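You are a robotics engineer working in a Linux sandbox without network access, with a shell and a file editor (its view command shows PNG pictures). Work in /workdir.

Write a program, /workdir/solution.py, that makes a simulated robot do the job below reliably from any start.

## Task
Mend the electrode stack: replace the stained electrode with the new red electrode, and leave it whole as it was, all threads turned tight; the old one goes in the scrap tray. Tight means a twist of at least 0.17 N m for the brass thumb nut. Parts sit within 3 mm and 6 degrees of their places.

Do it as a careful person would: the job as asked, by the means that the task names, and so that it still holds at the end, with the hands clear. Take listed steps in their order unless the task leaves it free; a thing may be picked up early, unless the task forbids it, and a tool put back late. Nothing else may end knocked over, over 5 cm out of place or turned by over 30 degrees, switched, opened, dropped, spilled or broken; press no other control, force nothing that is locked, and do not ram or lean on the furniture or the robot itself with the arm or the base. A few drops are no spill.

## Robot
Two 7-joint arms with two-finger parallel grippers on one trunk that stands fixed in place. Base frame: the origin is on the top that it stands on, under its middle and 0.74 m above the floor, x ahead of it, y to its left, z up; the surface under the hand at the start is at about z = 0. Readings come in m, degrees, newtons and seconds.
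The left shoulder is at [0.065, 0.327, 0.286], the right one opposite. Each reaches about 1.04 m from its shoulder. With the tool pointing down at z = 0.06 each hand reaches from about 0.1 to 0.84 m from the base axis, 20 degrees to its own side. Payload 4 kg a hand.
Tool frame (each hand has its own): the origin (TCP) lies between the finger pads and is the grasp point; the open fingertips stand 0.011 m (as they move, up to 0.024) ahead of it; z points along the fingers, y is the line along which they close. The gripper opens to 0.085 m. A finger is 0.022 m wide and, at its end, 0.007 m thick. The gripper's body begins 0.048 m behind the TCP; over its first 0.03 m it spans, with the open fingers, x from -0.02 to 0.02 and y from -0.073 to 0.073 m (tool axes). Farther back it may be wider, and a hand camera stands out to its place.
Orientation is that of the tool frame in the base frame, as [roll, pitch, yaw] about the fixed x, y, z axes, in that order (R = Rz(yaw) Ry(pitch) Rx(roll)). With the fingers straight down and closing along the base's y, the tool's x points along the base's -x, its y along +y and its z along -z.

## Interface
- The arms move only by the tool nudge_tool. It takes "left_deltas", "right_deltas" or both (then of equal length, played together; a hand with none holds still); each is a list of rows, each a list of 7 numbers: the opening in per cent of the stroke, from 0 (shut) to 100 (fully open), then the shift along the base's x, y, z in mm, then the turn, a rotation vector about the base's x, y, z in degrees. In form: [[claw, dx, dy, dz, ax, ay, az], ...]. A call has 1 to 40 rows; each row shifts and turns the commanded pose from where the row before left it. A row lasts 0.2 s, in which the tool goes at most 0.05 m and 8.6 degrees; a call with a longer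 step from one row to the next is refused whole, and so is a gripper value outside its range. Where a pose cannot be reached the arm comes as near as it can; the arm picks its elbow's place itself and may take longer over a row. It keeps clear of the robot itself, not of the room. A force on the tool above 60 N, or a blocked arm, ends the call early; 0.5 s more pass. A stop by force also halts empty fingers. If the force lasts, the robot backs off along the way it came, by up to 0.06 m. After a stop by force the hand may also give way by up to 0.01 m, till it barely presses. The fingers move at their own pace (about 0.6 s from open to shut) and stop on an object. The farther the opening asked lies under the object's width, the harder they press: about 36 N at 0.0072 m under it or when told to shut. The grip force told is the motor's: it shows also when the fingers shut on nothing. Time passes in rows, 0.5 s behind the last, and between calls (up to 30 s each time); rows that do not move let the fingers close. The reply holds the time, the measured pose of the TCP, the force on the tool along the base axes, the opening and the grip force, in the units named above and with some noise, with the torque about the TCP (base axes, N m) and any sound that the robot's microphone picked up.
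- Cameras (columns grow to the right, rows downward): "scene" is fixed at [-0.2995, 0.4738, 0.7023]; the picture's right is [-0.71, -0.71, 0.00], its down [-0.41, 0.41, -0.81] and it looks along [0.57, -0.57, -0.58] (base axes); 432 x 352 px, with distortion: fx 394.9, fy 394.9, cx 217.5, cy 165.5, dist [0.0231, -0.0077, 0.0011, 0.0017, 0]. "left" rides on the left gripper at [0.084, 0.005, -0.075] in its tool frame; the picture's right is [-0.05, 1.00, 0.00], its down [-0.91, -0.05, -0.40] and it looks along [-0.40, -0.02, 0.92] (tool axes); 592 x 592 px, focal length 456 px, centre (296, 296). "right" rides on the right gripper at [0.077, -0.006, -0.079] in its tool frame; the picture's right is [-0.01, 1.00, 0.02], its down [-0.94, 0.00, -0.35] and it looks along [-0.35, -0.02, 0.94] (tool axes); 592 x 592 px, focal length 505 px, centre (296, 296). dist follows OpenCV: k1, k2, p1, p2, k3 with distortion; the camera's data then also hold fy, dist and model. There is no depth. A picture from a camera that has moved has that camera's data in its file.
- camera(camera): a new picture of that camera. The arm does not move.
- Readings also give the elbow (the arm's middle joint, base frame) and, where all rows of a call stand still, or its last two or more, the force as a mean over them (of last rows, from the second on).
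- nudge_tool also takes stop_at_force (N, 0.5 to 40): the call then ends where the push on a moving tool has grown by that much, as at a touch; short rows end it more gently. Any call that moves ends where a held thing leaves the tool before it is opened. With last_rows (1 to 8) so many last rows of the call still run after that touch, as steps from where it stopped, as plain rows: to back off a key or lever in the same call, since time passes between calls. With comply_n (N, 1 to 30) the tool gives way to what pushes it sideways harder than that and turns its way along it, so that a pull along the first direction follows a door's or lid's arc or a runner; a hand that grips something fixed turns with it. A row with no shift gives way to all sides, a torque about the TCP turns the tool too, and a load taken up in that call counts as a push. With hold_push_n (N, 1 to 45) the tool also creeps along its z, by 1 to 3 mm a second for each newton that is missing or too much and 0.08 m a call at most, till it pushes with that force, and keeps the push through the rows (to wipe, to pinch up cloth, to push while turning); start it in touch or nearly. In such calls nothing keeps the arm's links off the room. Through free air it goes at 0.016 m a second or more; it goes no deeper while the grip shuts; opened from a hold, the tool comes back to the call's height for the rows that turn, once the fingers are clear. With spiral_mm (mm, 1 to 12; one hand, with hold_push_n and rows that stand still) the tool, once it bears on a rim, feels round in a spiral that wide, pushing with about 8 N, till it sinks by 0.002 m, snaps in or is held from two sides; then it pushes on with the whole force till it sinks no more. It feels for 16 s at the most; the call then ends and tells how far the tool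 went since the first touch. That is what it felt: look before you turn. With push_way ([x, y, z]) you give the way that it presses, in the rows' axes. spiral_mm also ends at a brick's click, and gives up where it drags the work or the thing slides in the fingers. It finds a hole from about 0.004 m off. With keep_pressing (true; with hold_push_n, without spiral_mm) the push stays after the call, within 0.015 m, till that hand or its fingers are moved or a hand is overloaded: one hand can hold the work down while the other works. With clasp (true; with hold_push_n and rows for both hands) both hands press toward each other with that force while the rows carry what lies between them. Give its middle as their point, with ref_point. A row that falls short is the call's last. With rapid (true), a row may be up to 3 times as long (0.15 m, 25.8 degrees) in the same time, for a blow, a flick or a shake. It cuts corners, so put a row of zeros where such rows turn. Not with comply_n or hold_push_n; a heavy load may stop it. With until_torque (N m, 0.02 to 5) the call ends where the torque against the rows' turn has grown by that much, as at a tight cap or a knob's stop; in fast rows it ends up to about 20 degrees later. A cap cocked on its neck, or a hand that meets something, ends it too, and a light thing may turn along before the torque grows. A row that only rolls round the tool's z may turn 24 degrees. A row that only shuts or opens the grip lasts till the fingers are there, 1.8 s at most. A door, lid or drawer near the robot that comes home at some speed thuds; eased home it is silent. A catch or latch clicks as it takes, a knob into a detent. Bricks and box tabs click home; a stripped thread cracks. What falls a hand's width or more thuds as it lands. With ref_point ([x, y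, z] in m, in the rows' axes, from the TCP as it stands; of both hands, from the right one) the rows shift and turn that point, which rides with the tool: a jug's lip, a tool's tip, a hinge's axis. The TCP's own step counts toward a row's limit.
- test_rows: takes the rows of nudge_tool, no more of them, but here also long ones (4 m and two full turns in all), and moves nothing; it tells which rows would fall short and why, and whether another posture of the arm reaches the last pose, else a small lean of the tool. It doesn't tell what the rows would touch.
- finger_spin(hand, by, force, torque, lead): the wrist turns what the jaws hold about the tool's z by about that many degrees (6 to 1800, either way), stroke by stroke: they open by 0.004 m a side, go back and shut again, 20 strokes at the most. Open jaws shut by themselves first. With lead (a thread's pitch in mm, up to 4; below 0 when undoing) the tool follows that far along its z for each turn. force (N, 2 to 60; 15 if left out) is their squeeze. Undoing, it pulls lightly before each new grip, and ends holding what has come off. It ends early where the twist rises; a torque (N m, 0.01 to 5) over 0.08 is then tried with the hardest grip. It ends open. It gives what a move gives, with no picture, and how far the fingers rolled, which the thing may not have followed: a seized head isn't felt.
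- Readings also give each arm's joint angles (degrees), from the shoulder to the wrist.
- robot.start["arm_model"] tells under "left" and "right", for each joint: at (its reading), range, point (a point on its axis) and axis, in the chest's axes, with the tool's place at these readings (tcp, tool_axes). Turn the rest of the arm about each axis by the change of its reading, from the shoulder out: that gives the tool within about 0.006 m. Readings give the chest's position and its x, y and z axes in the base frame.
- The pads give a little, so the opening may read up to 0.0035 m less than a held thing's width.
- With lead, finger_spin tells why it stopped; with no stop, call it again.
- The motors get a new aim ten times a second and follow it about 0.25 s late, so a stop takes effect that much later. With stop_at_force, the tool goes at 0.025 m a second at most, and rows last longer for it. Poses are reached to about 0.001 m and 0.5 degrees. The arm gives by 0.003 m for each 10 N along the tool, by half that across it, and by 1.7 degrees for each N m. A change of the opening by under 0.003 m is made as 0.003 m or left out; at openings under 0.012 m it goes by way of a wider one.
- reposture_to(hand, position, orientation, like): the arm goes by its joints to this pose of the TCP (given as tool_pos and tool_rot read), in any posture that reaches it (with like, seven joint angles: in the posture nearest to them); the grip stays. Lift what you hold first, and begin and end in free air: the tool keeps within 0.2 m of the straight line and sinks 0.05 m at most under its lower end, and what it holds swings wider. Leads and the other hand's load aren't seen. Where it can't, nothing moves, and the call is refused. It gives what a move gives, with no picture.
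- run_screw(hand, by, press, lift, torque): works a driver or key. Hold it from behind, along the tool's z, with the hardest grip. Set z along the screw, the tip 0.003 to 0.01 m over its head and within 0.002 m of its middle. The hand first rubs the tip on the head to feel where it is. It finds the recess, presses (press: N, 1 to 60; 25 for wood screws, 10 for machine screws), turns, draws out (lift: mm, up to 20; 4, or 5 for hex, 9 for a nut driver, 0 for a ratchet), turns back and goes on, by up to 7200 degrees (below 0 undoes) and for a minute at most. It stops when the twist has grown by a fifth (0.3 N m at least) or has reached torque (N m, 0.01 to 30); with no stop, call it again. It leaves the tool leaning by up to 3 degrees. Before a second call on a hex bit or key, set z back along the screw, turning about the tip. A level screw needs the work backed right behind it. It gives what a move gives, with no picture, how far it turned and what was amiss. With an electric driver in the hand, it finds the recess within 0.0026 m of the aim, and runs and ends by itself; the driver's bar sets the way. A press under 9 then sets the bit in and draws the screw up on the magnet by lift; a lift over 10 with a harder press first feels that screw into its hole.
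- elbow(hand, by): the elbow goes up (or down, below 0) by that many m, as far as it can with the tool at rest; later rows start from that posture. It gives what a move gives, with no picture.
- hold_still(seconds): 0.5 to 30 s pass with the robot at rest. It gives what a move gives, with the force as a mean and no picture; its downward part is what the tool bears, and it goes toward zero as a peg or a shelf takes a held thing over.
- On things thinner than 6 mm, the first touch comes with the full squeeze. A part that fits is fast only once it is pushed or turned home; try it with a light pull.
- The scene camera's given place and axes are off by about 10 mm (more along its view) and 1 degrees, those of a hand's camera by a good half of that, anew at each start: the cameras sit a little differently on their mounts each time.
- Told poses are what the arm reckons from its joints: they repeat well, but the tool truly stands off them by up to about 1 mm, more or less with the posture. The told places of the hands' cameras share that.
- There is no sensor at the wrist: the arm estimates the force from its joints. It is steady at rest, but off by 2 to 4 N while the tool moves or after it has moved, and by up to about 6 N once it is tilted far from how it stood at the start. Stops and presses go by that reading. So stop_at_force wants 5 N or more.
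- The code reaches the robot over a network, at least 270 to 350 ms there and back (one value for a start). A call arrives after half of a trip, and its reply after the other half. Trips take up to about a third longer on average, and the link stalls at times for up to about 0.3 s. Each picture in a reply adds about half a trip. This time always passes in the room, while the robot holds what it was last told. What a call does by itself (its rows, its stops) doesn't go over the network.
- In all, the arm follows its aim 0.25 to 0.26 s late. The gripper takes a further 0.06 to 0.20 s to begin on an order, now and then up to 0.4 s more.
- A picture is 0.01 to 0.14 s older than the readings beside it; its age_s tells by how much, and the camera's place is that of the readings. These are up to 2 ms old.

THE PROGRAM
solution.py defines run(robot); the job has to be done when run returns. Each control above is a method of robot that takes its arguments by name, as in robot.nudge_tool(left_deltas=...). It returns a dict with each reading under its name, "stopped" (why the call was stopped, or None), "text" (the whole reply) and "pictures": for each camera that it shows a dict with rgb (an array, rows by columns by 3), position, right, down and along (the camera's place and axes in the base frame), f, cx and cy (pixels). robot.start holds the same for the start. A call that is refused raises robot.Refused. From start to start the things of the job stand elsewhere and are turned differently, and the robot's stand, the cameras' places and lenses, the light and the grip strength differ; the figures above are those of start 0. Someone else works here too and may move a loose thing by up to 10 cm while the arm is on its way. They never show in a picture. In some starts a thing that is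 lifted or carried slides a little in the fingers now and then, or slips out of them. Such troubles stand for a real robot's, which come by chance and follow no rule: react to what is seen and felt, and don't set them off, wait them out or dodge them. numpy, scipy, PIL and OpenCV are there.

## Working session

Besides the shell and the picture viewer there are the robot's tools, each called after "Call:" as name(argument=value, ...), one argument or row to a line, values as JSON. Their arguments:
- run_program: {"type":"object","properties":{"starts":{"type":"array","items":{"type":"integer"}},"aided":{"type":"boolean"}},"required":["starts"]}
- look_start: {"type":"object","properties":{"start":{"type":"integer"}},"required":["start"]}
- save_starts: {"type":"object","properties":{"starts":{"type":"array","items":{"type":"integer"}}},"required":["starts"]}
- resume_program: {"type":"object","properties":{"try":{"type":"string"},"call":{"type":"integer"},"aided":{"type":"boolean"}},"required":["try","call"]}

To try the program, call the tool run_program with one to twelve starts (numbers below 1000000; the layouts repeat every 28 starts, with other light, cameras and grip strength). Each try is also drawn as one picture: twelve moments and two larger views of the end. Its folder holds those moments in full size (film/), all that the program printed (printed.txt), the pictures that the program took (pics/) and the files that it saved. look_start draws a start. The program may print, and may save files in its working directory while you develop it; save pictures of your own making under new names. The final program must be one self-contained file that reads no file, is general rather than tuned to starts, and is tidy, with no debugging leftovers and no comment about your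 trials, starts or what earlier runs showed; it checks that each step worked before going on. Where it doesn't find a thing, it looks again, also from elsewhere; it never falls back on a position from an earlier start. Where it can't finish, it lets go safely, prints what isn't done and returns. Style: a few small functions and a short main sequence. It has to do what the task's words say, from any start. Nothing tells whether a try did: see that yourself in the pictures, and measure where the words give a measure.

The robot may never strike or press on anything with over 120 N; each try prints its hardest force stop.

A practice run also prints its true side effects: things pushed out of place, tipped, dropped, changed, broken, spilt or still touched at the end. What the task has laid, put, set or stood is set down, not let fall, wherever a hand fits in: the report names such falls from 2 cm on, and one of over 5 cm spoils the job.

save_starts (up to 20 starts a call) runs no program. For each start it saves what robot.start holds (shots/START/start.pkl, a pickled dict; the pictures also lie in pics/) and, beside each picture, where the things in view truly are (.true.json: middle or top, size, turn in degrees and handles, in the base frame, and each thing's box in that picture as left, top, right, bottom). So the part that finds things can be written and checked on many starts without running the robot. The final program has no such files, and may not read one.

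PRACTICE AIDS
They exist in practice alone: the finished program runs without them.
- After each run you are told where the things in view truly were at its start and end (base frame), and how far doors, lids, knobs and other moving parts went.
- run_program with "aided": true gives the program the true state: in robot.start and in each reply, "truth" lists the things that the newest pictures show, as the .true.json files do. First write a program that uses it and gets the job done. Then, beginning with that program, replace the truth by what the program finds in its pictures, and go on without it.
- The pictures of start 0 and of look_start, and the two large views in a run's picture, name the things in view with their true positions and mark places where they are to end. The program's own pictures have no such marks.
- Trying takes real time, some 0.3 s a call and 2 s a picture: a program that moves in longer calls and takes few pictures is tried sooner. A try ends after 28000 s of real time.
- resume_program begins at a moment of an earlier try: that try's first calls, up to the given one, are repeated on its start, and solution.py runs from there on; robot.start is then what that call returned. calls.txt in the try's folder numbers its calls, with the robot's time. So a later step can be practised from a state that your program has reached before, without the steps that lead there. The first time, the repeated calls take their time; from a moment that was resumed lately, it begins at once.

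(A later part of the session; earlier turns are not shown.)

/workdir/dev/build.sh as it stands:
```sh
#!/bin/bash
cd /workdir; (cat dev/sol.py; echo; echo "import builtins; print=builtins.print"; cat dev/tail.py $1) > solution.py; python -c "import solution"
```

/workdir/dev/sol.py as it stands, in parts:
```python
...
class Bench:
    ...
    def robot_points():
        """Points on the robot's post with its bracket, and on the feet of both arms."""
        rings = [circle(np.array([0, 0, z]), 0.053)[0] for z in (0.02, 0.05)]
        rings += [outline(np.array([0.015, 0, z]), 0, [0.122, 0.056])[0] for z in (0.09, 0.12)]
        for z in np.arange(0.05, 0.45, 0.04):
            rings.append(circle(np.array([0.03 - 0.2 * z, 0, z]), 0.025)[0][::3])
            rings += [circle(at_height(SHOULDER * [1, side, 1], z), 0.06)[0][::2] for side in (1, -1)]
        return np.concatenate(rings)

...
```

```bash
cd /workdir && sed -n 860,1180p dev/sol.py; cat tools/sum.py; cat tools/lg.py; df -h . ; free -m; ls runs | tail -20
```

```text
            part.point, part.yaw, part.fallen = point, yaw, False
        hand.move(above, 0.015)
        return landed

    def park(self, part):
        """Set the part in the hand down on a free spot of the table."""
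        self.grip = self.grip._replace(roll=0.0)
        for _ in range(4):
            point, yaw = self.free_spot(part)
            if self.set_down(part, point, yaw):
                return
            self.bench.heights[outside_by(self.bench.cells, point, yaw, part.size) < 0.01] = 0.03
        raise GiveUp(f"the {part.name} could not be put down")

    def fetch(self, part):
        """Get a part squarely into the hand; one that lay badly is first put down where there is room."""
        for _ in range(6):
            if self.pick(part):
                if not part.fallen and self.grip.awkwardness == 0:
                    self.grip = Grip()
                    return
                self.park(part)
        raise GiveUp(f"the {part.name} could not be picked up")


# ---------------------------------------------------------------- the work on the stack

class Repair(Handler):
    """Takes the stack apart and builds it up again."""

    def take_stock(self, views):
        """Find the tray and the red electrode before anything is undone; gives the red electrode."""
        bench = self.bench
        red = Part("red electrode", "red", ELECTRODE * bench.unit)
        bench.parts.append(red)
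        if not self.sight_tray(views):
            self.locate_tray()
        bench.unmap(bench.tray.point, bench.tray.yaw, bench.tray.size)
        for view in itertools.chain(views, self.views_of_table()):
            if self.sight(red, view) is not None:
                self.hand.camera.red_hue = np.median(near_angle(face_hsv(view, red.point, red.yaw, red.size)[0], 0))
                bench.unmap(red.point, red.yaw, red.size)
                return red
        raise GiveUp("the red electrode was not found")

    def over_rods(self, part, point):
        """The pose that holds a part just clear of the rod ends."""
        return Grip().pose(part, point + (part.size[2] + 0.012) * UP, self.bench.yaw)

    def nut_lift(self, nut, rod):
        """How far over the clamp bar the nut sits on a rod, by the camera; None if it isn't there."""
        seat = at_height(rod, self.bench.bar_top + nut.size[2])
        self.hand.open(nut.size[1] + 0.016)
        for turn in (0, -60, 60):
            self.travel(Pose(seat + 0.05 * UP, self.bench.yaw + turn))
            view = self.hand.look()
            for hole in nuts_in(view, seat[2] + 0.004, self.bench.unit):
                top, miss = triangulate(np.array([view.eye, rod + UP]), np.array([hole, rod]))
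                if miss < 0.002 and -0.004 < top[2] - seat[2] < 0.02:
                    nut.point = at_height(rod, top[2])
                    return top[2] - seat[2]
        return None

    def reach_nut(self, nut):
        """Put the open fingers round a nut on its rod."""
        pose = Grip().pose(nut, nut.point, self.bench.yaw)
        self.hand.move(pose.backed(0.016))
        self.hand.settle(pose.backed(0.016))
        if self.hand.feel(pose, 0.004):
            raise GiveUp("the fingers do not go round the nut")

    def unscrew(self, nut, rod):
        """Turn a nut off its rod and lift it clear; near the thread's end a light pull tells whether it is free."""
        hand, self.grip = self.hand, Grip()
        for _ in range(10):
            lift = self.nut_lift(nut, rod)
            if lift is None:
                raise Dropped(f"the {nut.name} fell off its rod")
            self.reach_nut(nut)
            came_off = "come off" in hand.spin(by=-1800, lead=-THREAD_PITCH_MM)
            try:
                if (came_off or lift > 0.0035) and hand.grasp(nut):
                    if not hand.feel(hand.pose.at(self.over_rods(nut, rod).point[2]), 0.003, 8):
                        return
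            except Dropped as mishap:
                print(mishap)
        raise GiveUp(f"the {nut.name} does not come off")

    def remove_nut(self, rod):
        nut = Part("thumb nut", "brass", NUT * self.bench.unit, rod, self.bench.yaw)
        self.bench.parts.append(nut)
        try:
            self.unscrew(nut, rod)
            self.park(nut)
        except Dropped as mishap:
            print(mishap)
            self.locate(nut)
        return nut

    def top_colour(self):
        """The colour of the uppermost plate on the rods."""
        bench = self.bench
        for turn in (0, -50, 50):
            self.travel(Pose(bench.middle + 0.05 * UP, bench.yaw + turn))
            top = at_height(bench.middle, bench.pile_top)
            if colour := face_colour(self.hand.look(), top, bench.yaw, ELECTRODE * bench.unit):
                return colour
        raise GiveUp("the top of the stack could not be made out")

    def top_plate(self):
        bench, colour = self.bench, self.top_colour()
        if bench.pile_top == bench.bar_top:
            return Part("clamp bar", "grey", CLAMP_BAR * bench.unit)
        if colour in ("red", "brown"):
            return Part("stained electrode", "brown", ELECTRODE * bench.unit)
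        if colour == "grey":
            raise GiveUp("no stained electrode was found")
        return Part(f"{colour} electrode", colour, ELECTRODE * bench.unit)

    def lift_off(self, plate):
        """Draw the uppermost plate up off the rods."""
        hand, bench = self.hand, self.bench
        seat, clear = at_height(bench.middle, bench.pile_top), self.over_rods(plate, bench.middle)
        self.grip = Grip()
        for _ in range(4):
            hand.open(plate.size[1] + 0.016)
            self.travel(clear)
            hand.settle(clear)
            try:
                if hand.feel(self.grip.pose(plate, seat, bench.yaw), 0.005) or not hand.grasp(plate):
                    continue
                if hand.feel(clear, 0.005, 12) and hand.move(hand.pose.at(clear.point[2]), 0.003, comply_n=2):
                    continue
            except Dropped as mishap:
                print(mishap)
                hand.open(plate.size[1] + 0.016)
                if self.top_plate().colour == plate.colour:
                    continue
            bench.pile_top -= plate.size[2]
            bench.parts.append(plate)
            return
        raise GiveUp(f"the {plate.name} does not come off the rods")

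    def remove_plate(self, plate):
        self.lift_off(plate)
        try:
            if self.hand.load:
                return self.park(plate)
        except Dropped as mishap:
            print(mishap)
        self.locate(plate)

    def pose_in_tray(self, plate):
        """The least tilted pose that the arm reaches and that holds the plate on the tray's floor."""
        bench, tray = self.bench, self.bench.tray
        point = at_height(tray.point, bench.table + TRAY_FLOOR * bench.unit + plate.size[2])
        obstacles, inward = bench.obstacles(plate), heading(bearing(point - SHOULDER) + 90)
        for tilt, skew, turn in itertools.product((0, 5, 10, 15, 20, 25, 30, -10, -20), (0, 20, -20), (0, 180)):
            yaw = near_angle(2 * tray.yaw, 2 * bench.yaw) / 2 + skew + turn
            pose = Grip().pose(plate, point, yaw).backed(-FINGERTIP)._replace(lean=tilt * inward).backed(FINGERTIP)
            if reachable(pose) and clearance(obstacles, pose.at(pose.point[2] + 0.03), plate.size[1] + 0.012) > 0.008:
                return pose
        raise GiveUp("the scrap tray is out of reach")

    def lay_in_tray(self, plate):
        """Lower the plate in the hand into the tray and let go, unless it meets the rim."""
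        hand, pose = self.hand, self.pose_in_tray(plate)
        sag = np.abs(pose.rotation.as_matrix()[2, :2]) @ plate.size[:2] / 2
        above = pose.at(pose.point[2] + sag + 0.04)
        self.travel(above)
        if hand.feel(pose.at(pose.point[2] - 0.008), force=5) and hand.height < pose.point[2] + sag + plate.hold:
            hand.open(plate.size[1] + 0.012)
            plate.point, plate.yaw = at_height(self.bench.tray.point, self.bench.table + plate.size[2]), pose.yaw
        hand.move(above, 0.015)

    def is_in_tray(self, plate):
        tray = self.bench.tray
        self.locate(plate)
        self.locate_tray()
        edge, _ = outline(plate.point, plate.yaw, plate.size)
        return outside_by(edge, tray.point, tray.yaw, tray.size).max() < 0 and plate.point[2] < tray.point[2] + 0.002

    def scrap(self, plate):
        """Take the stained electrode off the rods and lay it in the tray."""
        self.locate_tray()
        self.lift_off(plate)
        for _ in range(6):
            try:
                if not self.hand.load:
                    if self.is_in_tray(plate):
                        return
                    self.fetch(plate)
                self.lay_in_tray(plate)
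                if self.hand.load:
                    self.park(plate)
            except Dropped as mishap:
                print(mishap)
        raise GiveUp("the stained electrode is not in the scrap tray")

    def thread_on(self, part, axis, top):
        """Slide the part in the hand down the rods till its top is at a height; tells whether it got there."""
        hand, clear = self.hand, self.over_rods(part, axis)
        seated = Grip().pose(part, at_height(axis, top), self.bench.yaw).point[2]
        on_rod_ends = clear.point[2] - 0.012
        self.travel(clear)
        hand.settle(clear)
        for attempt in range(4):
            if attempt:
                hand.feel_for_rod()
            for z, step in ((on_rod_ends - 0.005, 0.002), (seated + 0.012, 0.005), (seated - 0.004, 0.002)):
                if hand.height > z and hand.feel(hand.pose.at(z), step):
                    break
            slid = min(part.hold, on_rod_ends - seated - 0.0015) if attempt else 0.003
            if hand.height < seated + slid:
                return True
        return False

    def install(self, plate):
        """Put a plate back on the rods and see that it lies on top of the pile."""
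        hand, bench = self.hand, self.bench
        clear = self.over_rods(plate, bench.middle).point[2]
        for _ in range(5):
            try:
                self.fetch(plate)
                if not self.thread_on(plate, bench.middle, bench.pile_top + plate.size[2]):
                    hand.move(hand.pose.at(clear), 0.005)
                    self.park(plate)
                    continue
            except Dropped as mishap:
                print(mishap)
            hand.open(plate.size[1] + 0.016)
            hand.move(hand.pose.at(max(clear, hand.height)), 0.02)
            bench.pile_top += plate.size[2]
            if self.top_colour() == plate.colour:
                return bench.parts.remove(plate)
            bench.pile_top -= plate.size[2]
        raise GiveUp(f"the {plate.name} does not go on the rods")

    def start_nut(self, nut, rod):
        """Set a nut on its rod and give it a first turn."""
        for _ in range(5):
            try:
                self.fetch(nut)
                if not self.thread_on(nut, rod, self.bench.bar_top + THREAD_LENGTH * self.bench.unit + nut.size[2]):
                    self.hand.move(self.over_rods(nut, rod), 0.005)
                    self.park(nut)
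                    continue
                self.hand.load = None
                self.hand.spin(by=360, lead=THREAD_PITCH_MM)
            except Dropped as mishap:
                print(mishap)
            if self.nut_lift(nut, rod) is not None:
                return
        raise GiveUp(f"a {nut.name} does not go on its rod")

    def tighten(self, nut, rod):
        """Turn a nut down till it sits on the clamp bar and resists the torque; where the pads slip, less is asked."""
        torque, resists = TIGHT_TORQUE, False
        for _ in range(14):
            lift = self.nut_lift(nut, rod)
            if lift is None:
                self.start_nut(nut, rod)
                continue
            seated = lift < 0.002
            if seated and resists:
                return
            self.reach_nut(nut)
            if resists:
                self.hand.spin(by=-360, lead=-THREAD_PITCH_MM)
            resists = "torque asked for" in self.hand.spin(by=1800, lead=THREAD_PITCH_MM, torque=torque)
            if seated and not resists:
                torque = max(0.8 * torque, LEAST_TORQUE)
        raise GiveUp(f"a {nut.name} is not tight")

    def stand_clear(self):
        """Put down what is still in the hand, if that can be done, and lift the hand away."""
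        hand = self.hand
        try:
            if hand.load:
                hand.feel(hand.pose.at(self.bench.table), 0.004)
        except Dropped as mishap:
            print(mishap)
        hand.open(min(hand.width + 0.012, FULL_OPENING))
        hand.move(hand.pose.at(0.33), 0.02)


def mend(repair, views, to_do):
    red = repair.take_stock(views)
    rods = repair.bench.rods
    nuts = [repair.remove_nut(rod) for rod in rods]
    good = []
    while (plate := repair.top_plate()).colour != "brown":
        repair.remove_plate(plate)
        good.append(plate)
    repair.scrap(plate)
    to_do.pop(0)
    for plate in [red, *reversed(good)]:
        repair.install(plate)
    to_do.pop(0)
    for nut, rod in zip(nuts, rods):
        repair.start_nut(nut, rod)
        repair.tighten(nut, rod)
    for nut, rod in zip(nuts, rods):
        repair.tighten(nut, rod)
    to_do.pop(0)


def run(robot):
    hand, repair = Hand(robot), None
    to_do = ["stained electrode to the scrap tray", "stack rebuilt with the red electrode", "both nuts tight"]
    try:
        ready_arms(hand)
        bench, views = survey(hand)
        repair = Repair(hand, bench)
        mend(repair, views, to_do)
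    except (GiveUp, robot.Refused) as reason:
        print(f"Stopped: {reason}. Not done: {'; '.join(to_do)}.")
    if repair:
        repair.stand_clear()
"""sum.py prefix: one line per run with notable events"""
import sys,re,glob
for d in sorted(glob.glob('/workdir/runs/%s_*'%sys.argv[1]),key=lambda d:int(d.split('start')[1])):
    ev=[];cnt={}
    for l in open(d+'/log.txt'):
        m=re.match(r'\s*(\d+)\s+([\d.]+)\s+(.*)',l)
        if not m: continue
        n,t=m[1],m[3]
        for key,pat in (('untw','> untwist'),('reach','right hand out of reach'),('spiral','spiral_mm'),('gone','still_there False'),('pickF','pick False'),('pinF','pin_down False'),('setF','set_down False'),('thrF','thread_on False'),('trayF','is_in_tray False'),('heard','heard'),('hard','too hard'),('comply','comply'),('back',"'by': -360"),('lowT',"'torque': 0.2")):
            if pat in t: cnt.setdefault(key,[]).append(n)
        if 'choose_grip' in t and not re.search(r'G\(\d+, 0, 0, 0, 0.016',t): ev.append(n+':'+t[14:].replace(' ',''))
        if t.startswith('PRINT'): ev.append(n+':'+t[6:])
        if t.startswith('< sight None') and int(n)>50: cnt.setdefault('miss',[]).append(n)
    print(d.split('/')[-1],*['%s=%s'%(k,','.join(v[:8])+('+%d'%(len(v)-8) if len(v)>8 else '')) for k,v in cnt.items()],*ev)
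"""lg.py run first last [all]: compact log"""
import sys,re
r=sys.argv[1]; a,b=int(sys.argv[2]),int(sys.argv[3]); full=len(sys.argv)>4
for l in open(f'/workdir/runs/{r}/log.txt'):
    m=re.match(r'\s*(\d+)\s+([\d.]+)\s+(.*)',l)
    if not m: print(l.rstrip()); continue
    if not a<=int(m[1])<=b: continue
    t=m[3]
    if 'tray_in None' in t or t=='. cam': continue
    if not full and (t.startswith(('. elbow','. cam','> nut_lift','> reach_nut','> locate ','> pin_down','> sight_tray','< sight_tray','> top_','< top_plate','> fetch','> park','> set_down','< sight [','< pick True','< set_down True')) or (t.startswith('. nudge') and 'stopped' not in t and 'spiral' not in t and 'reach' not in t)): continue
    t=re.sub(r'stopped in row (\d+) \(right hand\): the force on the tool changed by as much as was asked.*',r'TOUCH r\1',t).replace('; the commanded pose is now the measured one','').replace("{'stop_at_force': ",'{f')
    t=re.sub(r' +',' ',t).replace('[ ','[').replace(', ',' ')
    if len(sys.argv)<=5: t=re.sub(r' q \[.*? (-?\d+)\] ',r' q7=\1 ',t)
    print(m[1],t[:330])
Filesystem      Size  Used Avail Use% Mounted on
/dev/vda        252G  3.7G   78G   5% /
               total        used        free      shared  buff/cache   available
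Mem:            3984         302        3716          13         177        3681
Swap:              0           0           0
022_start17
023_start1
024_start1
025_start1
026_start1
027_start1
028_start1
029_start8
030_start14
030_start20
030_start30
030_start32
030_start33
030_start34
030_start35
030_start38
030_start39
030_start40
030_start41
030_start46
```

```bash
cd /workdir && python tools/sum.py 030; grep -h "out of reach" runs/030_*/log.txt | sed 's/.*e0\.[0-9]* //' | cut -c1-260 | sort | uniq -c | sort -rn | head
```

```text
030_start14 untw=2,330 reach=329,330,331,334,335 184:G(180,-12,0,-0.015,0.016)
030_start20 untw=2 195:G(180,0,0,0.015,0.008)
030_start30 untw=2,282 spiral=270 reach=281,282,283,286,287
030_start32 untw=2 gone=279 pickF=280 285:G(0,0,0,-0.015,0.016)
030_start33 untw=2 gone=380 pickF=381 386:G(0,-12,0,0,0.016)
030_start34 untw=2 hard=108 219:G(180,0,0,0.015,0.008)
030_start35 untw=2 hard=77 spiral=289
030_start38 untw=2 spiral=314
030_start39 untw=2,314,395 gone=208 pickF=209 reach=313,314,315,318,319,394,395,399+1 spiral=417 140:the purple electrode slipped out of the fingers
030_start40 untw=2 spiral=236
030_start41 untw=2
030_start46 untw=2,293 reach=292,293,297,298
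      2 right hand out of reach, approached as far as the arm can: row 1 (row 1: the arm would meet the other arm; short by 0.019 m and 0.0 degrees)
      1 right hand out of reach, approached as far as the arm can: row 9 (row 9: the arm would meet the other arm; short by 0.028 m and 6.0 degrees)
      1 right hand out of reach, approached as far as the arm can: row 9 (row 9: the arm would meet the other arm; short by 0.026 m and 4.0 degrees)
      1 right hand out of reach, approached as far as the arm can: row 9 (row 9: the arm would meet the other arm; short by 0.011 m and 1.0 degrees)
      1 right hand out of reach, approached as far as the arm can: row 9 (row 9: the arm would meet the other arm; short by 0.01 m and 1.0 degrees)
      1 right hand out of reach, approached as far as the arm can: row 9 (row 9: the arm would meet the other arm; short by 0.005 m and 1.0 degrees)
      1 right hand out of reach, approached as far as the arm can: row 6 (row 6: the arm would meet the other arm; short by 0.021 m and 0.0 degrees)
      1 right hand out of reach, approached as far as the arm can: row 4 (row 4: the arm would meet the other arm; short by 0.014 m and 0.0 degrees)
      1 right hand out of reach, approached as far as the arm can: row 4 (row 4: the arm would meet the other arm; short by 0.006 m and 0.0 degrees)
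      1 right hand out of reach, approached as far as the arm can: row 3 (row 3: the arm would meet the other arm; short by 0.022 m and 0.0 degrees)
```

```bash
cd /workdir && grep -n "finge" runs/030_start34/log.txt | cut -c1-330 | head -12; python tools/lg.py 030_start34 50 90 | head -40
```

```text
78: 52  163.0   . finge 0 {'by': -1800, 'lead': -1.0} [0.3352 0.0671 0.1607] [-179.9, -0.2, -100.1] F [0.5, -1.0, -0.6] w 0.0371 q [ 21  48 -62  90  44  70 168] e0.57 fingers rolled: -721.0 strokes: 6
89: 60  250.5   . finge 0 {'by': -1800, 'lead': -1.0} [0.335  0.0662 0.165 ] [-179.0, 0.1, -101.3] F [0.5, -1.2, -0.5] w 0.0371 q [ 21  47 -63  91  45  70 166] e0.58 fingers rolled: -900.0 strokes: 6
99: 67  303.6   . finge 0 {'by': -1800, 'lead': -1.0} [0.3349 0.0671 0.1707] [179.9, 0.1, -100.8] F [0.6, -1.3, -1.4] w 0.0246 q [ 20  48 -65  90  45  72 167] e0.57 fingers rolled: -540.0 strokes: 4 stopped: it has come off its thread and is still held
125: 83  408.2   . finge 0 {'by': -1800, 'lead': -1.0} [ 0.3202 -0.0136  0.1629] [179.5, 0.1, -90.3] F [1.2, -1.2, -0.3] w 0.0359 q [  5  50 -79 104  51  72 171] e0.56 fingers rolled: -910.0 strokes: 6
137: 92  498.2   . finge 0 {'by': -1800, 'lead': -1.0} [ 0.32   -0.0129  0.1649] [179.8, 0.2, -90.4] F [0.5, -0.9, -0.6] w 0.0371 q [  5  50 -80 104  52  73 169] e0.56 fingers rolled: -910.0 strokes: 6
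147: 99  584.0   . finge 0 {'by': -1800, 'lead': -1.0} [ 0.3204 -0.0128  0.1653] [179.8, 0.2, 61.6] F [0.5, -1.6, -0.9] w 0.0367 q [ 32  26 -25 105  14  52  -2] e0.67 fingers rolled: -335.0 strokes: 8
159:108  649.6   . finge 0 {'by': -1800, 'lead': -1.0} [ 0.3196 -0.013   0.1652] [180.0, -0.1, 125.2] F [1.3, -1.9, -0.8] w 0.0367 q [ 22  29 -40 105  22  54  53] e0.66 fingers rolled: -193.0 strokes: 7 stopped: it turns too hard, or the strokes slip, at about 0.84 N m
171:117  670.1   . finge 0 {'by': -1800, 'lead': -1.0} [ 0.3191 -0.0134  0.1691] [-179.5, 0.0, -91.1] F [1.4, -0.8, -1.5] w 0.0246 q [  6  50 -80 104  52  74 168] e0.56 fingers rolled: -190.0 strokes: 2 stopped: it has come off its thread and is still held
609:379 1138.0  . finge 0 {'by': 360, 'lead': 1.0} [0.3352 0.0668 0.165 ] [-179.9, 0.2, -100.3] F [-0.8, -1.1, -0.8] w 0.0371 q [  75   33   32   93  -20   59 -138] e0.64 fingers rolled: 360.0 strokes: 3
624:388 1216.3  . finge 0 {'by': 1800, 'lead': 1.0, 'torque': 0.35} [0.3355 0.0666 0.1612] [179.8, -0.5, -150.5] F [0.7, -0.3, -0.9] w 0.0371 q [  87   40   53   93  -34   66 -176] e0.61 fingers rolled: 950.0 strokes: 6
634:395 1285.7  . finge 0 {'by': 1800, 'lead': 1.0, 'torque': 0.35} [0.3353 0.0663 0.1585] [-179.8, 0.6, -7.5] F [0.0, -1.5, -1.0] w 0.0359 q [ 62  32  12  92  -8  57 -55] e0.64 fingers rolled: 680.0 strokes: 6 stopped: the twist at the wrist rose to the torque asked for
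52 . finge 0 {'by': -1800 'lead': -1.0} [0.3352 0.0671 0.1607] [-179.9 -0.2 -100.1] F [0.5 -1.0 -0.6] w 0.0371 q7=168 e0.57 fingers rolled: -721.0 strokes: 6
56 < nut_lift 0.0024
60 . finge 0 {'by': -1800 'lead': -1.0} [0.335 0.0662 0.165 ] [-179.0 0.1 -101.3] F [0.5 -1.2 -0.5] w 0.0371 q7=166 e0.58 fingers rolled: -900.0 strokes: 6
64 < nut_lift 0.0046
67 . finge 0 {'by': -1800 'lead': -1.0} [0.3349 0.0671 0.1707] [179.9 0.1 -100.8] F [0.6 -1.3 -1.4] w 0.0246 q7=167 e0.57 fingers rolled: -540.0 strokes: 4 stopped: it has come off its thread and is still held
69 < free_spot [[0.228 0.036 0.0126] -100.7136]
73 . nudge 25 {f6} [0.2277 0.0363 0.0277] [180.0 0.1 79.7] F [0.7 -0.1 0.8] w 0.0246 q7=-6 e0.61 TOUCH r23
74 . nudge 11 {f6} [0.2278 0.0363 0.0277] [-180.0 0.1 79.6] F [0.7 -0.2 0.7] w 0.0246 q7=-6 e0.61 TOUCH r5
76 < remove_nut <thumb nut [0.228 0.036 0.0126] -100.7>
76 > remove_nut [0.3198 -0.0136 0.1452]
76 > unscrew <thumb nut [0.3198 -0.0136 0.1452] -100.7> [0.3198 -0.0136 0.1452]
80 < nut_lift 0.0003
83 . finge 0 {'by': -1800 'lead': -1.0} [0.3202 -0.0136 0.1629] [179.5 0.1 -90.3] F [1.2 -1.2 -0.3] w 0.0359 q7=171 e0.56 fingers rolled: -910.0 strokes: 6
87 < nut_lift 0.0029
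```

```bash
cd /workdir && python tools/lg.py 030_start34 83 119 all | cut -c1-250; echo; python tools/lg.py 030_start35 58 86 | cut -c1-250
```

```text
83 . finge 0 {'by': -1800 'lead': -1.0} [0.3202 -0.0136 0.1629] [179.5 0.1 -90.3] F [1.2 -1.2 -0.3] w 0.0359 q7=171 e0.56 fingers rolled: -910.0 strokes: 6
83 > nut_lift <thumb nut [0.3198 -0.0136 0.1462] -100.7> [0.3198 -0.0136 0.1452]
84 . nudge 1 [0.3202 -0.0135 0.1629] [179.5 0.1 -90.3] F [1.1 -1.2 -0.3] w 0.041 q7=171 e0.56
85 . nudge 1 [0.3198 -0.0142 0.1961] [179.5 0.2 -90.4] F [0.3 -1.0 -0.5] w 0.041 q7=171 e0.56
86 . nudge 24 [0.32 -0.014 0.1958] [-179.8 -0.1 79.0] F [0.8 -0.7 -0.5] w 0.041 q7=13 e0.67
87 . cam TRUE brass thumb nut [0.32 -0.013 0.141] y-77.0 t0 z[0.133 0.15];
87 < nut_lift 0.0029
87 > reach_nut <thumb nut [0.3198 -0.0136 0.1488] -100.7>
88 . nudge 1 [0.3191 -0.0132 0.1779] [179.8 0.3 79.7] F [1.1 -0.8 0.1] w 0.041 q7=12 e0.67
89 . nudge 1 [0.3208 -0.0135 0.1775] [-179.9 -0.1 79.2] F [1.4 -1.1 -0.2] w 0.041 q7=12 e0.67
90 . nudge 1 [0.3199 -0.0141 0.1777] [-179.9 -0.1 79.2] F [1.5 -0.9 0.0] w 0.041 q7=12 e0.67
91 . nudge 5 {f6} [0.3194 -0.0138 0.1613] [-179.8 -0.1 79.2] F [1.4 -0.9 0.6] w 0.041 q7=11 e0.66
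92 . finge 0 {'by': -1800 'lead': -1.0} [0.32 -0.0129 0.1649] [179.8 0.2 -90.4] F [0.5 -0.9 -0.6] w 0.0371 q7=169 e0.56 fingers rolled: -910.0 strokes: 6
92 > nut_lift <thumb nut [0.3198 -0.0136 0.1488] -100.7> [0.3198 -0.0136 0.1452]
93 . nudge 1 [0.32 -0.0129 0.1648] [179.8 0.2 -90.4] F [0.6 -0.9 -0.6] w 0.0413 q7=169 e0.56
94 . nudge 1 [0.3201 -0.012 0.1969] [179.9 0.3 -90.4] F [1.7 -1.3 -1.5] w 0.0413 q7=169 e0.56
95 . nudge 24 [0.3198 -0.0145 0.1962] [-179.8 -0.1 79.4] F [1.9 -1.8 -0.8] w 0.0413 q7=12 e0.67
96 . cam TRUE brass thumb nut [0.32 -0.013 0.144] y112.0 t0 z[0.136 0.152];
96 < nut_lift 0.0049
96 > reach_nut <thumb nut [0.3198 -0.0136 0.1508] -100.7>
97 . nudge 1 [0.32 -0.014 0.1794] [179.8 0.2 79.6] F [0.7 -2.1 0.0] w 0.0413 q7=11 e0.66
98 . nudge 4 {f6} [0.3189 -0.0141 0.1639] [-179.8 -0.2 79.1] F [1.3 -1.0 -0.1] w 0.0413 q7=10 e0.66
99 . finge 0 {'by': -1800 'lead': -1.0} [0.3204 -0.0128 0.1653] [179.8 0.2 61.6] F [0.5 -1.6 -0.9] w 0.0367 q7=-2 e0.67 fingers rolled: -335.0 strokes: 8
100 . nudge 1 [0.3203 -0.0126 0.1654] [179.9 0.2 61.6] F [-0.2 -1.1 -0.7] w 0.0242 q7=-2 e0.67
101 . nudge 7 {f8} [0.3203 -0.0126 0.1654] [179.9 0.2 61.6] F [0.8 -1.4 -0.8] w 0.0242 q7=-2 e0.67 TOUCH r3
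101 > nut_lift <thumb nut [0.3198 -0.0136 0.1508] -100.7> [0.3198 -0.0136 0.1452]
102 . nudge 1 [0.3203 -0.0126 0.1653] [179.9 0.2 61.6] F [1.1 -1.5 -0.8] w 0.041 q7=-2 e0.67
103 . nudge 1 [0.3201 -0.0129 0.1961] [179.8 0.1 61.5] F [0.8 -1.4 -1.3] w 0.041 q7=-1 e0.67
104 . nudge 3 [0.3201 -0.0128 0.1958] [179.8 0.1 79.3] F [1.4 -1.2 -0.5] w 0.041 q7=15 e0.67
105 < nut_lift 0.0056
105 > reach_nut <thumb nut [0.3198 -0.0136 0.1515] -100.7>
106 . nudge 1 [0.3196 -0.0143 0.1803] [-179.8 -0.2 79.2] F [1.5 -1.0 -0.1] w 0.041 q7=15 e0.67
107 . nudge 5 {f6} [0.3195 -0.0136 0.164 ] [179.9 0.1 79.5] F [0.9 -2.1 -0.8] w 0.041 q7=14 e0.66
108 . finge 0 {'by': -1800 'lead': -1.0} [0.3196 -0.013 0.1652] [180.0 -0.1 125.2] F [1.3 -1.9 -0.8] w 0.0367 q7=53 e0.66 fingers rolled: -193.0 strokes: 7 stopped: it turns too hard or the strokes slip at about 0.84 N m
109 . nudge 1 [0.3196 -0.013 0.1652] [-180.0 -0.1 125.1] F [1.3 -2.0 -0.5] w 0.0242 q7=53 e0.66
110 . nudge 8 {f8} [0.3196 -0.013 0.1652] [180.0 -0.1 125.2] F [1.3 -2.1 -0.6] w 0.0242 q7=53 e0.66 TOUCH r3
110 > nut_lift <thumb nut [0.3198 -0.0136 0.1515] -100.7> [0.3198 -0.0136 0.1452]
111 . nudge 1 [0.3196 -0.0131 0.1652] [180.0 -0.1 125.2] F [1.3 -2.1 -0.5] w 0.041 q7=53 e0.66
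112 . nudge 1 [0.3199 -0.0132 0.1959] [179.9 -0.1 125.1] F [1.4 -0.7 -0.8] w 0.041 q7=55 e0.67
113 . nudge 6 [0.3198 -0.0139 0.1955] [-179.8 0.0 79.3] F [0.1 -0.2 -0.7] w 0.041 q7=16 e0.67
114 < nut_lift 0.0053
114 > reach_nut <thumb nut [0.3198 -0.0136 0.1512] -100.7>
115 . nudge 1 [0.3194 -0.0141 0.1805] [-179.8 0.1 79.5] F [1.1 -0.7 -0.2] w 0.041 q7=15 e0.67
116 . nudge 5 {f6} [0.3196 -0.0132 0.1637] [179.8 -0.4 79.0] F [1.3 -0.8 -0.7] w 0.041 q7=13 e0.67
117 . finge 0 {'by': -1800 'lead': -1.0} [0.3191 -0.0134 0.1691] [-179.5 0.0 -91.1] F [1.4 -0.8 -1.5] w 0.0246 q7=168 e0.56 fingers rolled: -190.0 strokes: 2 stopped: it has come off its thread and is still held
118 . nudge 1 [0.3191 -0.0134 0.1689] [-179.5 0.0 -91.1] F [1.4 -0.8 -1.5] w 0.0246 q7=168 e0.56
119 . nudge 6 {f8} [0.3198 -0.0131 0.1874] [-179.5 0.0 -91.1] F [1.0 -0.8 -2.0] w 0.0246 q7=170 e0.57
119 > park <thumb nut [0.3198 -0.0136 0.1512] -100.7>
119 < free_spot [[0.42 -0.012 0.0126] -100.7136]
119 > set_down <thumb nut [0.3198 -0.0136 0.1512] -100.7> [0.42 -0.012 0.0126] -100.7136

59 . finge 0 {'by': -1800 'lead': -1.0} [0.3196 -0.0063 0.1569] [-179.8 -0.4 -94.1] F [-0.8 -0.8 -0.2] w 0.0347 q7=169 e0.58 fingers rolled: -890.0 strokes: 6
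63 < nut_lift 0.0044
67 . finge 0 {'by': -1800 'lead': -1.0} [0.3195 -0.0055 0.1599] [-179.2 0.2 -94.6] F [-1.2 -1.0 -0.8] w 0.0347 q7=168 e0.58 fingers rolled: -890.0 strokes: 6
69 . nudge 7 {f8} [0.3196 -0.0055 0.16 ] [-179.2 0.3 -94.6] F [-1.2 -1.3 -0.9] w 0.0232 q7=168 e0.58 TOUCH r3
73 < nut_lift 0.0067
77 . finge 0 {'by': -1800 'lead': -1.0} [0.3197 -0.0064 0.1608] [179.9 -0.1 119.0] F [0.0 -0.7 -0.3] w 0.0353 q7=47 e0.65 fingers rolled: -170.0 strokes: 6 stopped: it turns too hard or the strokes slip at about 0.90 N m
79 . nudge 7 {f8} [0.3198 -0.0064 0.1609] [179.9 -0.1 119.0] F [-1.3 -1.3 -0.7] w 0.0236 q7=47 e0.65 TOUCH r3
83 < nut_lift 0.0071
86 . finge 0 {'by': -1800 'lead': -1.0} [0.3199 -0.0063 0.1655] [179.8 -0.1 -94.3] F [1.3 -1.0 -1.0] w 0.0232 q7=168 e0.58 fingers rolled: -170.0 strokes: 2 stopped: it has come off its thread and is still held
```

```bash
cd /workdir && sed -i 's/for z in np.arange(0.05, 0.45, 0.04):/for z in np.arange(0.05, 0.6, 0.04):/' dev/sol.py && dev/build.sh
```

```text
(no output)
```

Call:
run_program(
  starts=[34,35,47,49,51,52,53,54,55],
  aided=true,
)

```text
start 34: the program ran to its end; ended at 1411 s after 452 calls; force stops 0; side effects: none; picture: runs/031_start34/film.png
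truly, at the start (base frame, m): white electrode middle [0.328, 0.027, 0.022], turned -101.0 degrees; green electrode middle [0.328, 0.027, 0.04], turned -101.0 degrees; red electrode middle [0.276, 0.13, 0.006], turned -148.0 degrees; yellow electrode middle [0.328, 0.027, 0.075], turned -101.0 degrees; purple electrode middle [0.328, 0.027, 0.092], turned -101.0 degrees; blue electrode middle [0.328, 0.027, 0.109], turned -101.0 degrees; clamp bar middle [0.328, 0.027, 0.124], turned -101.0 degrees; brass thumb nut middle [0.336, 0.067, 0.138], turned -101.0 degrees; brass thumb nut middle [0.32, -0.013, 0.139], turned 92.0 degrees; stained electrode middle [0.328, 0.027, 0.058], turned -101.0 degrees; scrap tray inside top [0.264, -0.13, 0.002], turned -108.0 degrees; scrap tray middle [0.264, -0.13, 0.011], turned -108.0 degrees; leaflet middle [0.612, -0.002, 0.13], turned -102.0 degrees
truly, at the end (base frame, m): white electrode middle [0.328, 0.027, 0.022], turned -101.0 degrees; green electrode middle [0.328, 0.027, 0.04], turned -101.0 degrees; red electrode middle [0.328, 0.028, 0.058], turned -101.0 degrees; yellow electrode middle [0.328, 0.028, 0.075], turned -101.0 degrees; purple electrode middle [0.328, 0.027, 0.092], turned -101.0 degrees; blue electrode middle [0.327, 0.027, 0.109], turned -101.0 degrees; clamp bar middle [0.328, 0.027, 0.124], turned -101.0 degrees; brass thumb nut middle [0.336, 0.067, 0.138], turned -109.0 degrees; brass thumb nut middle [0.32, -0.013, 0.138], turned 74.0 degrees; stained electrode middle [0.264, -0.131, 0.01], turned -108.0 degrees; scrap tray inside top [0.266, -0.128, 0.002], turned -108.0 degrees; scrap tray middle [0.266, -0.128, 0.011], turned -108.0 degrees; leaflet middle [0.612, -0.002, 0.13], turned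 -102.0 degrees
calls 452 sim 1410.9 cpu 8

start 35: the program ran to its end; ended at 1689 s after 467 calls; force stops 0; side effects: none; picture: runs/031_start35/film.png
truly, at the start (base frame, m): white electrode middle [0.323, -0.045, 0.021], turned -85.0 degrees; green electrode middle [0.323, -0.045, 0.038], turned -85.0 degrees; red electrode middle [0.301, 0.089, 0.005], turned -37.0 degrees; yellow electrode middle [0.323, -0.045, 0.071], turned -85.0 degrees; purple electrode middle [0.323, -0.045, 0.088], turned -85.0 degrees; blue electrode middle [0.323, -0.045, 0.104], turned -85.0 degrees; clamp bar middle [0.323, -0.045, 0.118], turned -85.0 degrees; brass thumb nut middle [0.32, -0.006, 0.132], turned -85.0 degrees; brass thumb nut middle [0.327, -0.084, 0.132], turned -85.0 degrees; stained electrode middle [0.323, -0.045, 0.055], turned -85.0 degrees; scrap tray inside top [0.267, -0.241, 0.001], turned -114.0 degrees; spares case middle [0.533, -0.468, 0.022], turned -47.0 degrees; leaflet middle [0.532, 0.035, 0.13], turned -69.0 degrees; scrap tray middle [0.267, -0.241, 0.01], turned -114.0 degrees
truly, at the end (base frame, m): white electrode middle [0.323, -0.045, 0.021], turned -85.0 degrees; green electrode middle [0.323, -0.045, 0.038], turned -85.0 degrees; red electrode middle [0.324, -0.045, 0.054], turned -85.0 degrees; yellow electrode middle [0.323, -0.045, 0.071], turned -84.0 degrees; purple electrode middle [0.324, -0.045, 0.087], turned -85.0 degrees; blue electrode middle [0.324, -0.046, 0.104], turned -85.0 degrees; clamp bar middle [0.323, -0.045, 0.118], turned -84.0 degrees; brass thumb nut middle [0.32, -0.006, 0.132], turned 32.0 degrees; brass thumb nut middle [0.327, -0.084, 0.132], turned 9.0 degrees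; stained electrode middle [0.269, -0.242, 0.01], turned -112.0 degrees; scrap tray inside top [0.267, -0.24, 0.001], turned -114.0 degrees; leaflet middle [0.532, 0.035, 0.13], turned -69.0 degrees; scrap tray middle [0.267, -0.24, 0.01], turned -114.0 degrees
calls 467 sim 1688.7 cpu 8

start 47: the program ran to its end; ended at 1406 s after 424 calls; force stops 0; side effects: none; picture: runs/031_start47/film.png
truly, at the start (base frame, m): white electrode middle [0.294, -0.076, 0.019], turned -98.0 degrees; green electrode middle [0.294, -0.076, 0.036], turned -98.0 degrees; red electrode middle [0.182, 0.145, 0.005], turned -108.0 degrees; yellow electrode middle [0.294, -0.076, 0.066], turned -98.0 degrees; purple electrode middle [0.294, -0.076, 0.082], turned -98.0 degrees; blue electrode middle [0.294, -0.076, 0.097], turned -98.0 degrees; clamp bar middle [0.294, -0.076, 0.111], turned -98.0 degrees; brass thumb nut middle [0.299, -0.04, 0.125], turned -93.0 degrees; brass thumb nut middle [0.288, -0.112, 0.124], turned -98.0 degrees; stained electrode middle [0.294, -0.076, 0.051], turned -98.0 degrees; scrap tray inside top [0.153, -0.16, 0.001], turned -84.0 degrees; leaflet middle [0.47, -0.042, 0.13], turned -100.0 degrees; spares case middle [0.366, -0.55, 0.021], turned -59.0 degrees
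truly, at the end (base frame, m): white electrode middle [0.294, -0.076, 0.019], turned -98.0 degrees; green electrode middle [0.294, -0.076, 0.036], turned -98.0 degrees; red electrode middle [0.294, -0.076, 0.051], turned -98.0 degrees; yellow electrode middle [0.294, -0.076, 0.066], turned -98.0 degrees; purple electrode middle [0.294, -0.076, 0.082], turned -98.0 degrees; blue electrode middle [0.294, -0.077, 0.097], turned -98.0 degrees; clamp bar middle [0.294, -0.076, 0.111], turned -99.0 degrees; brass thumb nut middle [0.299, -0.04, 0.123], turned 28.0 degrees; brass thumb nut middle [0.288, -0.112, 0.124], turned 116.0 degrees; stained electrode middle [0.149, -0.162, 0.009], turned -84.0 degrees; scrap tray inside top [0.153, -0.158, 0.001], turned -84.0 degrees; leaflet middle [0.47, -0.042, 0.13], turned -100.0 degrees; scrap tray middle [0.153, -0.158, 0.009], turned -84.0 degrees
calls 424 sim 1406.3 cpu 7

start 49: the program ran to its end; ended at 1423 s after 442 calls; force stops 0; side effects: none; picture: runs/031_start49/film.png
truly, at the start (base frame, m): white electrode middle [0.312, 0.034, 0.015], turned -97.0 degrees; green electrode middle [0.312, 0.034, 0.031], turned -97.0 degrees; red electrode middle [0.351, 0.197, 0.0], turned 1.0 degrees; yellow electrode middle [0.312, 0.034, 0.062], turned -97.0 degrees; purple electrode middle [0.312, 0.034, 0.077], turned -97.0 degrees; blue electrode middle [0.312, 0.034, 0.093], turned -97.0 degrees; clamp bar middle [0.312, 0.034, 0.106], turned -97.0 degrees; brass thumb nut middle [0.316, 0.07, 0.119], turned -97.0 degrees; brass thumb nut middle [0.308, -0.003, 0.12], turned 67.0 degrees; stained electrode middle [0.312, 0.034, 0.047], turned -97.0 degrees; scrap tray inside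 top [0.216, -0.121, -0.004], turned -45.0 degrees; leaflet middle [0.534, 0.031, 0.125], turned -91.0 degrees; service case middle [0.513, 0.51, 0.028], turned -96.0 degrees; scrap tray middle [0.216, -0.121, 0.005], turned -45.0 degrees; spares case middle [0.407, -0.415, 0.019], turned -126.0 degrees
truly, at the end (base frame, m): white electrode middle [0.312, 0.034, 0.015], turned -97.0 degrees; green electrode middle [0.312, 0.034, 0.031], turned -97.0 degrees; red electrode middle [0.312, 0.034, 0.046], turned 84.0 degrees; yellow electrode middle [0.312, 0.033, 0.061], turned -96.0 degrees; purple electrode middle [0.312, 0.034, 0.077], turned -97.0 degrees; blue electrode middle [0.312, 0.034, 0.092], turned -96.0 degrees; clamp bar middle [0.312, 0.033, 0.106], turned -96.0 degrees; brass thumb nut middle [0.316, 0.07, 0.119], turned 18.0 degrees; brass thumb nut middle [0.308, -0.003, 0.119], turned -37.0 degrees; stained electrode middle [0.218, -0.121, 0.004], turned -45.0 degrees; scrap tray inside top [0.216, -0.121, -0.004], turned -45.0 degrees; leaflet middle [0.534, 0.031, 0.125], turned -91.0 degrees; scrap tray middle [0.216, -0.121, 0.005], turned -45.0 degrees
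calls 442 sim 1422.9 cpu 7

start 51: the program ran to its end; ended at 1286 s after 428 calls; force stops 0; side effects: none; picture: runs/031_start51/film.png
truly, at the start (base frame, m): white electrode middle [0.322, -0.093, 0.015], turned -75.0 degrees; green electrode middle [0.322, -0.093, 0.032], turned -75.0 degrees; red electrode middle [0.208, 0.125, -0.001], turned 179.0 degrees; yellow electrode middle [0.322, -0.093, 0.066], turned -75.0 degrees; purple electrode middle [0.322, -0.093, 0.082], turned -75.0 degrees; blue electrode middle [0.322, -0.093, 0.099], turned -75.0 degrees; clamp bar middle [0.322, -0.093, 0.113], turned -75.0 degrees; brass thumb nut middle [0.312, -0.055, 0.128], turned -16.0 degrees; brass thumb nut middle [0.332, -0.131, 0.129], turned 80.0 degrees; stained electrode middle [0.322, -0.093, 0.049], turned -75.0 degrees; scrap tray inside top [0.341, -0.321, -0.005], turned -39.0 degrees; leaflet middle [0.571, 0.027, 0.124], turned -70.0 degrees; scrap tray middle [0.341, -0.321, 0.004], turned -39.0 degrees
truly, at the end (base frame, m): white electrode middle [0.322, -0.093, 0.015], turned -75.0 degrees; green electrode middle [0.322, -0.093, 0.032], turned -75.0 degrees; red electrode middle [0.323, -0.093, 0.049], turned 104.0 degrees; yellow electrode middle [0.323, -0.094, 0.066], turned -75.0 degrees; purple electrode middle [0.323, -0.093, 0.082], turned -76.0 degrees; blue electrode middle [0.322, -0.092, 0.099], turned -75.0 degrees; clamp bar middle [0.322, -0.093, 0.113], turned -76.0 degrees; brass thumb nut middle [0.312, -0.055, 0.127], turned 161.0 degrees; brass thumb nut middle [0.332, -0.131, 0.127], turned -40.0 degrees; stained electrode middle [0.341, -0.323, 0.003], turned -40.0 degrees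; scrap tray inside top [0.341, -0.321, -0.005], turned -39.0 degrees; leaflet middle [0.571, 0.027, 0.124], turned -70.0 degrees; scrap tray middle [0.341, -0.321, 0.004], turned -39.0 degrees
calls 428 sim 1286.0 cpu 7

start 52: the program ran to its end; ended at 1586 s after 475 calls; force stops 0; side effects: none; picture: runs/031_start52/film.png
truly, at the start (base frame, m): white electrode middle [0.275, 0.021, 0.019], turned -78.0 degrees; green electrode middle [0.275, 0.021, 0.035], turned -78.0 degrees; red electrode middle [0.228, 0.117, 0.005], turned -165.0 degrees; yellow electrode middle [0.275, 0.021, 0.065], turned -78.0 degrees; purple electrode middle [0.275, 0.021, 0.08], turned -78.0 degrees; blue electrode middle [0.275, 0.021, 0.095], turned -78.0 degrees; clamp bar middle [0.275, 0.021, 0.108], turned -78.0 degrees; brass thumb nut middle [0.267, 0.056, 0.12], turned -78.0 degrees; brass thumb nut middle [0.282, -0.013, 0.12], turned -78.0 degrees; stained electrode middle [0.275, 0.021, 0.05], turned -78.0 degrees; scrap tray inside top [0.195, -0.141, 0.002], turned -104.0 degrees; leaflet middle [0.503, -0.038, 0.131], turned -89.0 degrees; scrap tray middle [0.195, -0.141, 0.01], turned -104.0 degrees; spares case middle [0.488, -0.437, 0.024], turned -78.0 degrees
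truly, at the end (base frame, m): white electrode middle [0.275, 0.022, 0.019], turned -78.0 degrees; green electrode middle [0.274, 0.022, 0.035], turned -78.0 degrees; red electrode middle [0.274, 0.021, 0.05], turned -78.0 degrees; yellow electrode middle [0.275, 0.022, 0.065], turned -78.0 degrees; purple electrode middle [0.274, 0.022, 0.08], turned -78.0 degrees; blue electrode middle [0.274, 0.022, 0.095], turned -77.0 degrees; clamp bar middle [0.275, 0.021, 0.108], turned -78.0 degrees; brass thumb nut middle [0.267, 0.056, 0.12], turned 54.0 degrees; brass thumb nut middle [0.282, -0.013, 0.12], turned 143.0 degrees; stained electrode middle [0.195, -0.141, 0.009], turned -104.0 degrees; scrap tray inside top [0.195, -0.141, 0.002], turned -104.0 degrees; leaflet middle [0.503, -0.038, 0.131], turned -89.0 degrees; scrap tray middle [0.195, -0.141, 0.01], turned -104.0 degrees
calls 475 sim 1585.6 cpu 8

start 53: the program ran to its end; ended at 1536 s after 517 calls; force stops 0; side effects: none; picture: runs/031_start53/film.png
truly, at the start (base frame, m): white electrode middle [0.292, 0.041, 0.019], turned -79.0 degrees; green electrode middle [0.292, 0.041, 0.035], turned -79.0 degrees; red electrode middle [0.293, 0.179, 0.005], turned -173.0 degrees; yellow electrode middle [0.292, 0.041, 0.065], turned -79.0 degrees; purple electrode middle [0.292, 0.041, 0.08], turned -79.0 degrees; blue electrode middle [0.292, 0.041, 0.095], turned -79.0 degrees; clamp bar middle [0.292, 0.041, 0.109], turned -79.0 degrees; brass thumb nut middle [0.285, 0.076, 0.121], turned -79.0 degrees; brass thumb nut middle [0.299, 0.006, 0.122], turned 105.0 degrees; stained electrode middle [0.292, 0.041, 0.05], turned -79.0 degrees; scrap tray inside top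 [0.235, -0.174, 0.001], turned -109.0 degrees; leaflet middle [0.499, 0.199, 0.13], turned -66.0 degrees; scrap tray middle [0.235, -0.174, 0.009], turned -109.0 degrees; spares case middle [0.559, -0.356, 0.022], turned -95.0 degrees; service case middle [0.311, 0.559, 0.034], turned -83.0 degrees
truly, at the end (base frame, m): white electrode middle [0.292, 0.041, 0.019], turned -79.0 degrees; green electrode middle [0.292, 0.041, 0.035], turned -79.0 degrees; red electrode middle [0.292, 0.041, 0.05], turned 102.0 degrees; yellow electrode middle [0.292, 0.041, 0.065], turned -79.0 degrees; purple electrode middle [0.292, 0.042, 0.08], turned -78.0 degrees; blue electrode middle [0.292, 0.041, 0.095], turned -79.0 degrees; clamp bar middle [0.292, 0.041, 0.109], turned -78.0 degrees; brass thumb nut middle [0.285, 0.076, 0.121], turned 96.0 degrees; brass thumb nut middle [0.299, 0.006, 0.124], turned 86.0 degrees; stained electrode middle [0.235, -0.174, 0.009], turned -109.0 degrees; scrap tray inside top [0.236, -0.173, 0.001], turned -109.0 degrees; leaflet middle [0.499, 0.199, 0.13], turned -66.0 degrees; scrap tray middle [0.236, -0.173, 0.009], turned -109.0 degrees
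the thumb nut slipped out of the fingers
Stopped: there is no room to take hold of the thumb nut. Not done: both nuts tight.
calls 517 sim 1536.2 cpu 9

start 54: the program ran to its end; ended at 1449 s after 451 calls; force stops 0; side effects: none; picture: runs/031_start54/film.png
truly, at the start (base frame, m): white electrode middle [0.279, -0.089, 0.023], turned -92.0 degrees; green electrode middle [0.279, -0.089, 0.04], turned -92.0 degrees; red electrode middle [0.267, 0.123, 0.007], turned -83.0 degrees; yellow electrode middle [0.279, -0.089, 0.074], turned -92.0 degrees; purple electrode middle [0.279, -0.089, 0.091], turned -92.0 degrees; blue electrode middle [0.279, -0.089, 0.108], turned -92.0 degrees; clamp bar middle [0.279, -0.089, 0.122], turned -92.0 degrees; brass thumb nut middle [0.281, -0.049, 0.137], turned -92.0 degrees; brass thumb nut middle [0.278, -0.129, 0.137], turned 18.0 degrees; stained electrode middle [0.279, -0.089, 0.057], turned -92.0 degrees; scrap tray inside top [0.238, -0.287, 0.003], turned -106.0 degrees; leaflet middle [0.55, -0.164, 0.131], turned -97.0 degrees; scrap tray middle [0.238, -0.287, 0.011], turned -106.0 degrees
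truly, at the end (base frame, m): white electrode middle [0.279, -0.089, 0.022], turned -92.0 degrees; green electrode middle [0.279, -0.089, 0.04], turned -92.0 degrees; red electrode middle [0.279, -0.088, 0.057], turned -92.0 degrees; yellow electrode middle [0.28, -0.088, 0.073], turned -92.0 degrees; purple electrode middle [0.279, -0.089, 0.09], turned -93.0 degrees; blue electrode middle [0.28, -0.09, 0.107], turned -92.0 degrees; clamp bar middle [0.279, -0.089, 0.122], turned -92.0 degrees; brass thumb nut middle [0.281, -0.049, 0.136], turned -27.0 degrees; brass thumb nut middle [0.278, -0.129, 0.136], turned 50.0 degrees; stained electrode middle [0.239, -0.285, 0.011], turned -105.0 degrees; scrap tray inside top [0.238, -0.286, 0.003], turned -106.0 degrees; scrap tray middle [0.238, -0.286, 0.012], turned -106.0 degrees; leaflet middle [0.55, -0.164, 0.131], turned -97.0 degrees
calls 451 sim 1448.4 cpu 7

start 55: the program ran to its end; ended at 1507 s after 436 calls; force stops 0; side effects: none; picture: runs/031_start55/film.png
truly, at the start (base frame, m): white electrode middle [0.313, 0.008, 0.024], turned -84.0 degrees; green electrode middle [0.313, 0.008, 0.042], turned -84.0 degrees; red electrode middle [0.297, 0.202, 0.008], turned 9.0 degrees; yellow electrode middle [0.313, 0.008, 0.076], turned -84.0 degrees; purple electrode middle [0.313, 0.008, 0.093], turned -84.0 degrees; blue electrode middle [0.313, 0.008, 0.11], turned -84.0 degrees; clamp bar middle [0.313, 0.008, 0.125], turned -84.0 degrees; brass thumb nut middle [0.309, 0.048, 0.139], turned -84.0 degrees; brass thumb nut middle [0.317, -0.033, 0.139], turned -84.0 degrees; stained electrode middle [0.313, 0.008, 0.059], turned -84.0 degrees; leaflet middle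 [0.523, -0.051, 0.132], turned -97.0 degrees; scrap tray middle [0.187, -0.184, 0.013], turned -122.0 degrees
truly, at the end (base frame, m): white electrode middle [0.313, 0.008, 0.024], turned -84.0 degrees; green electrode middle [0.313, 0.008, 0.042], turned -84.0 degrees; red electrode middle [0.313, 0.008, 0.059], turned 95.0 degrees; yellow electrode middle [0.313, 0.008, 0.076], turned 95.0 degrees; purple electrode middle [0.313, 0.007, 0.093], turned -84.0 degrees; blue electrode middle [0.313, 0.007, 0.11], turned -85.0 degrees; clamp bar middle [0.313, 0.007, 0.125], turned -85.0 degrees; brass thumb nut middle [0.309, 0.048, 0.139], turned 88.0 degrees; brass thumb nut middle [0.317, -0.033, 0.139], turned 95.0 degrees; stained electrode middle [0.189, -0.18, 0.012], turned -122.0 degrees; scrap tray inside top [0.187, -0.184, 0.004], turned -122.0 degrees; leaflet middle [0.523, -0.051, 0.132], turned -97.0 degrees; scrap tray middle [0.187, -0.184, 0.013], turned -122.0 degrees
calls 436 sim 1507.1 cpu 8
```

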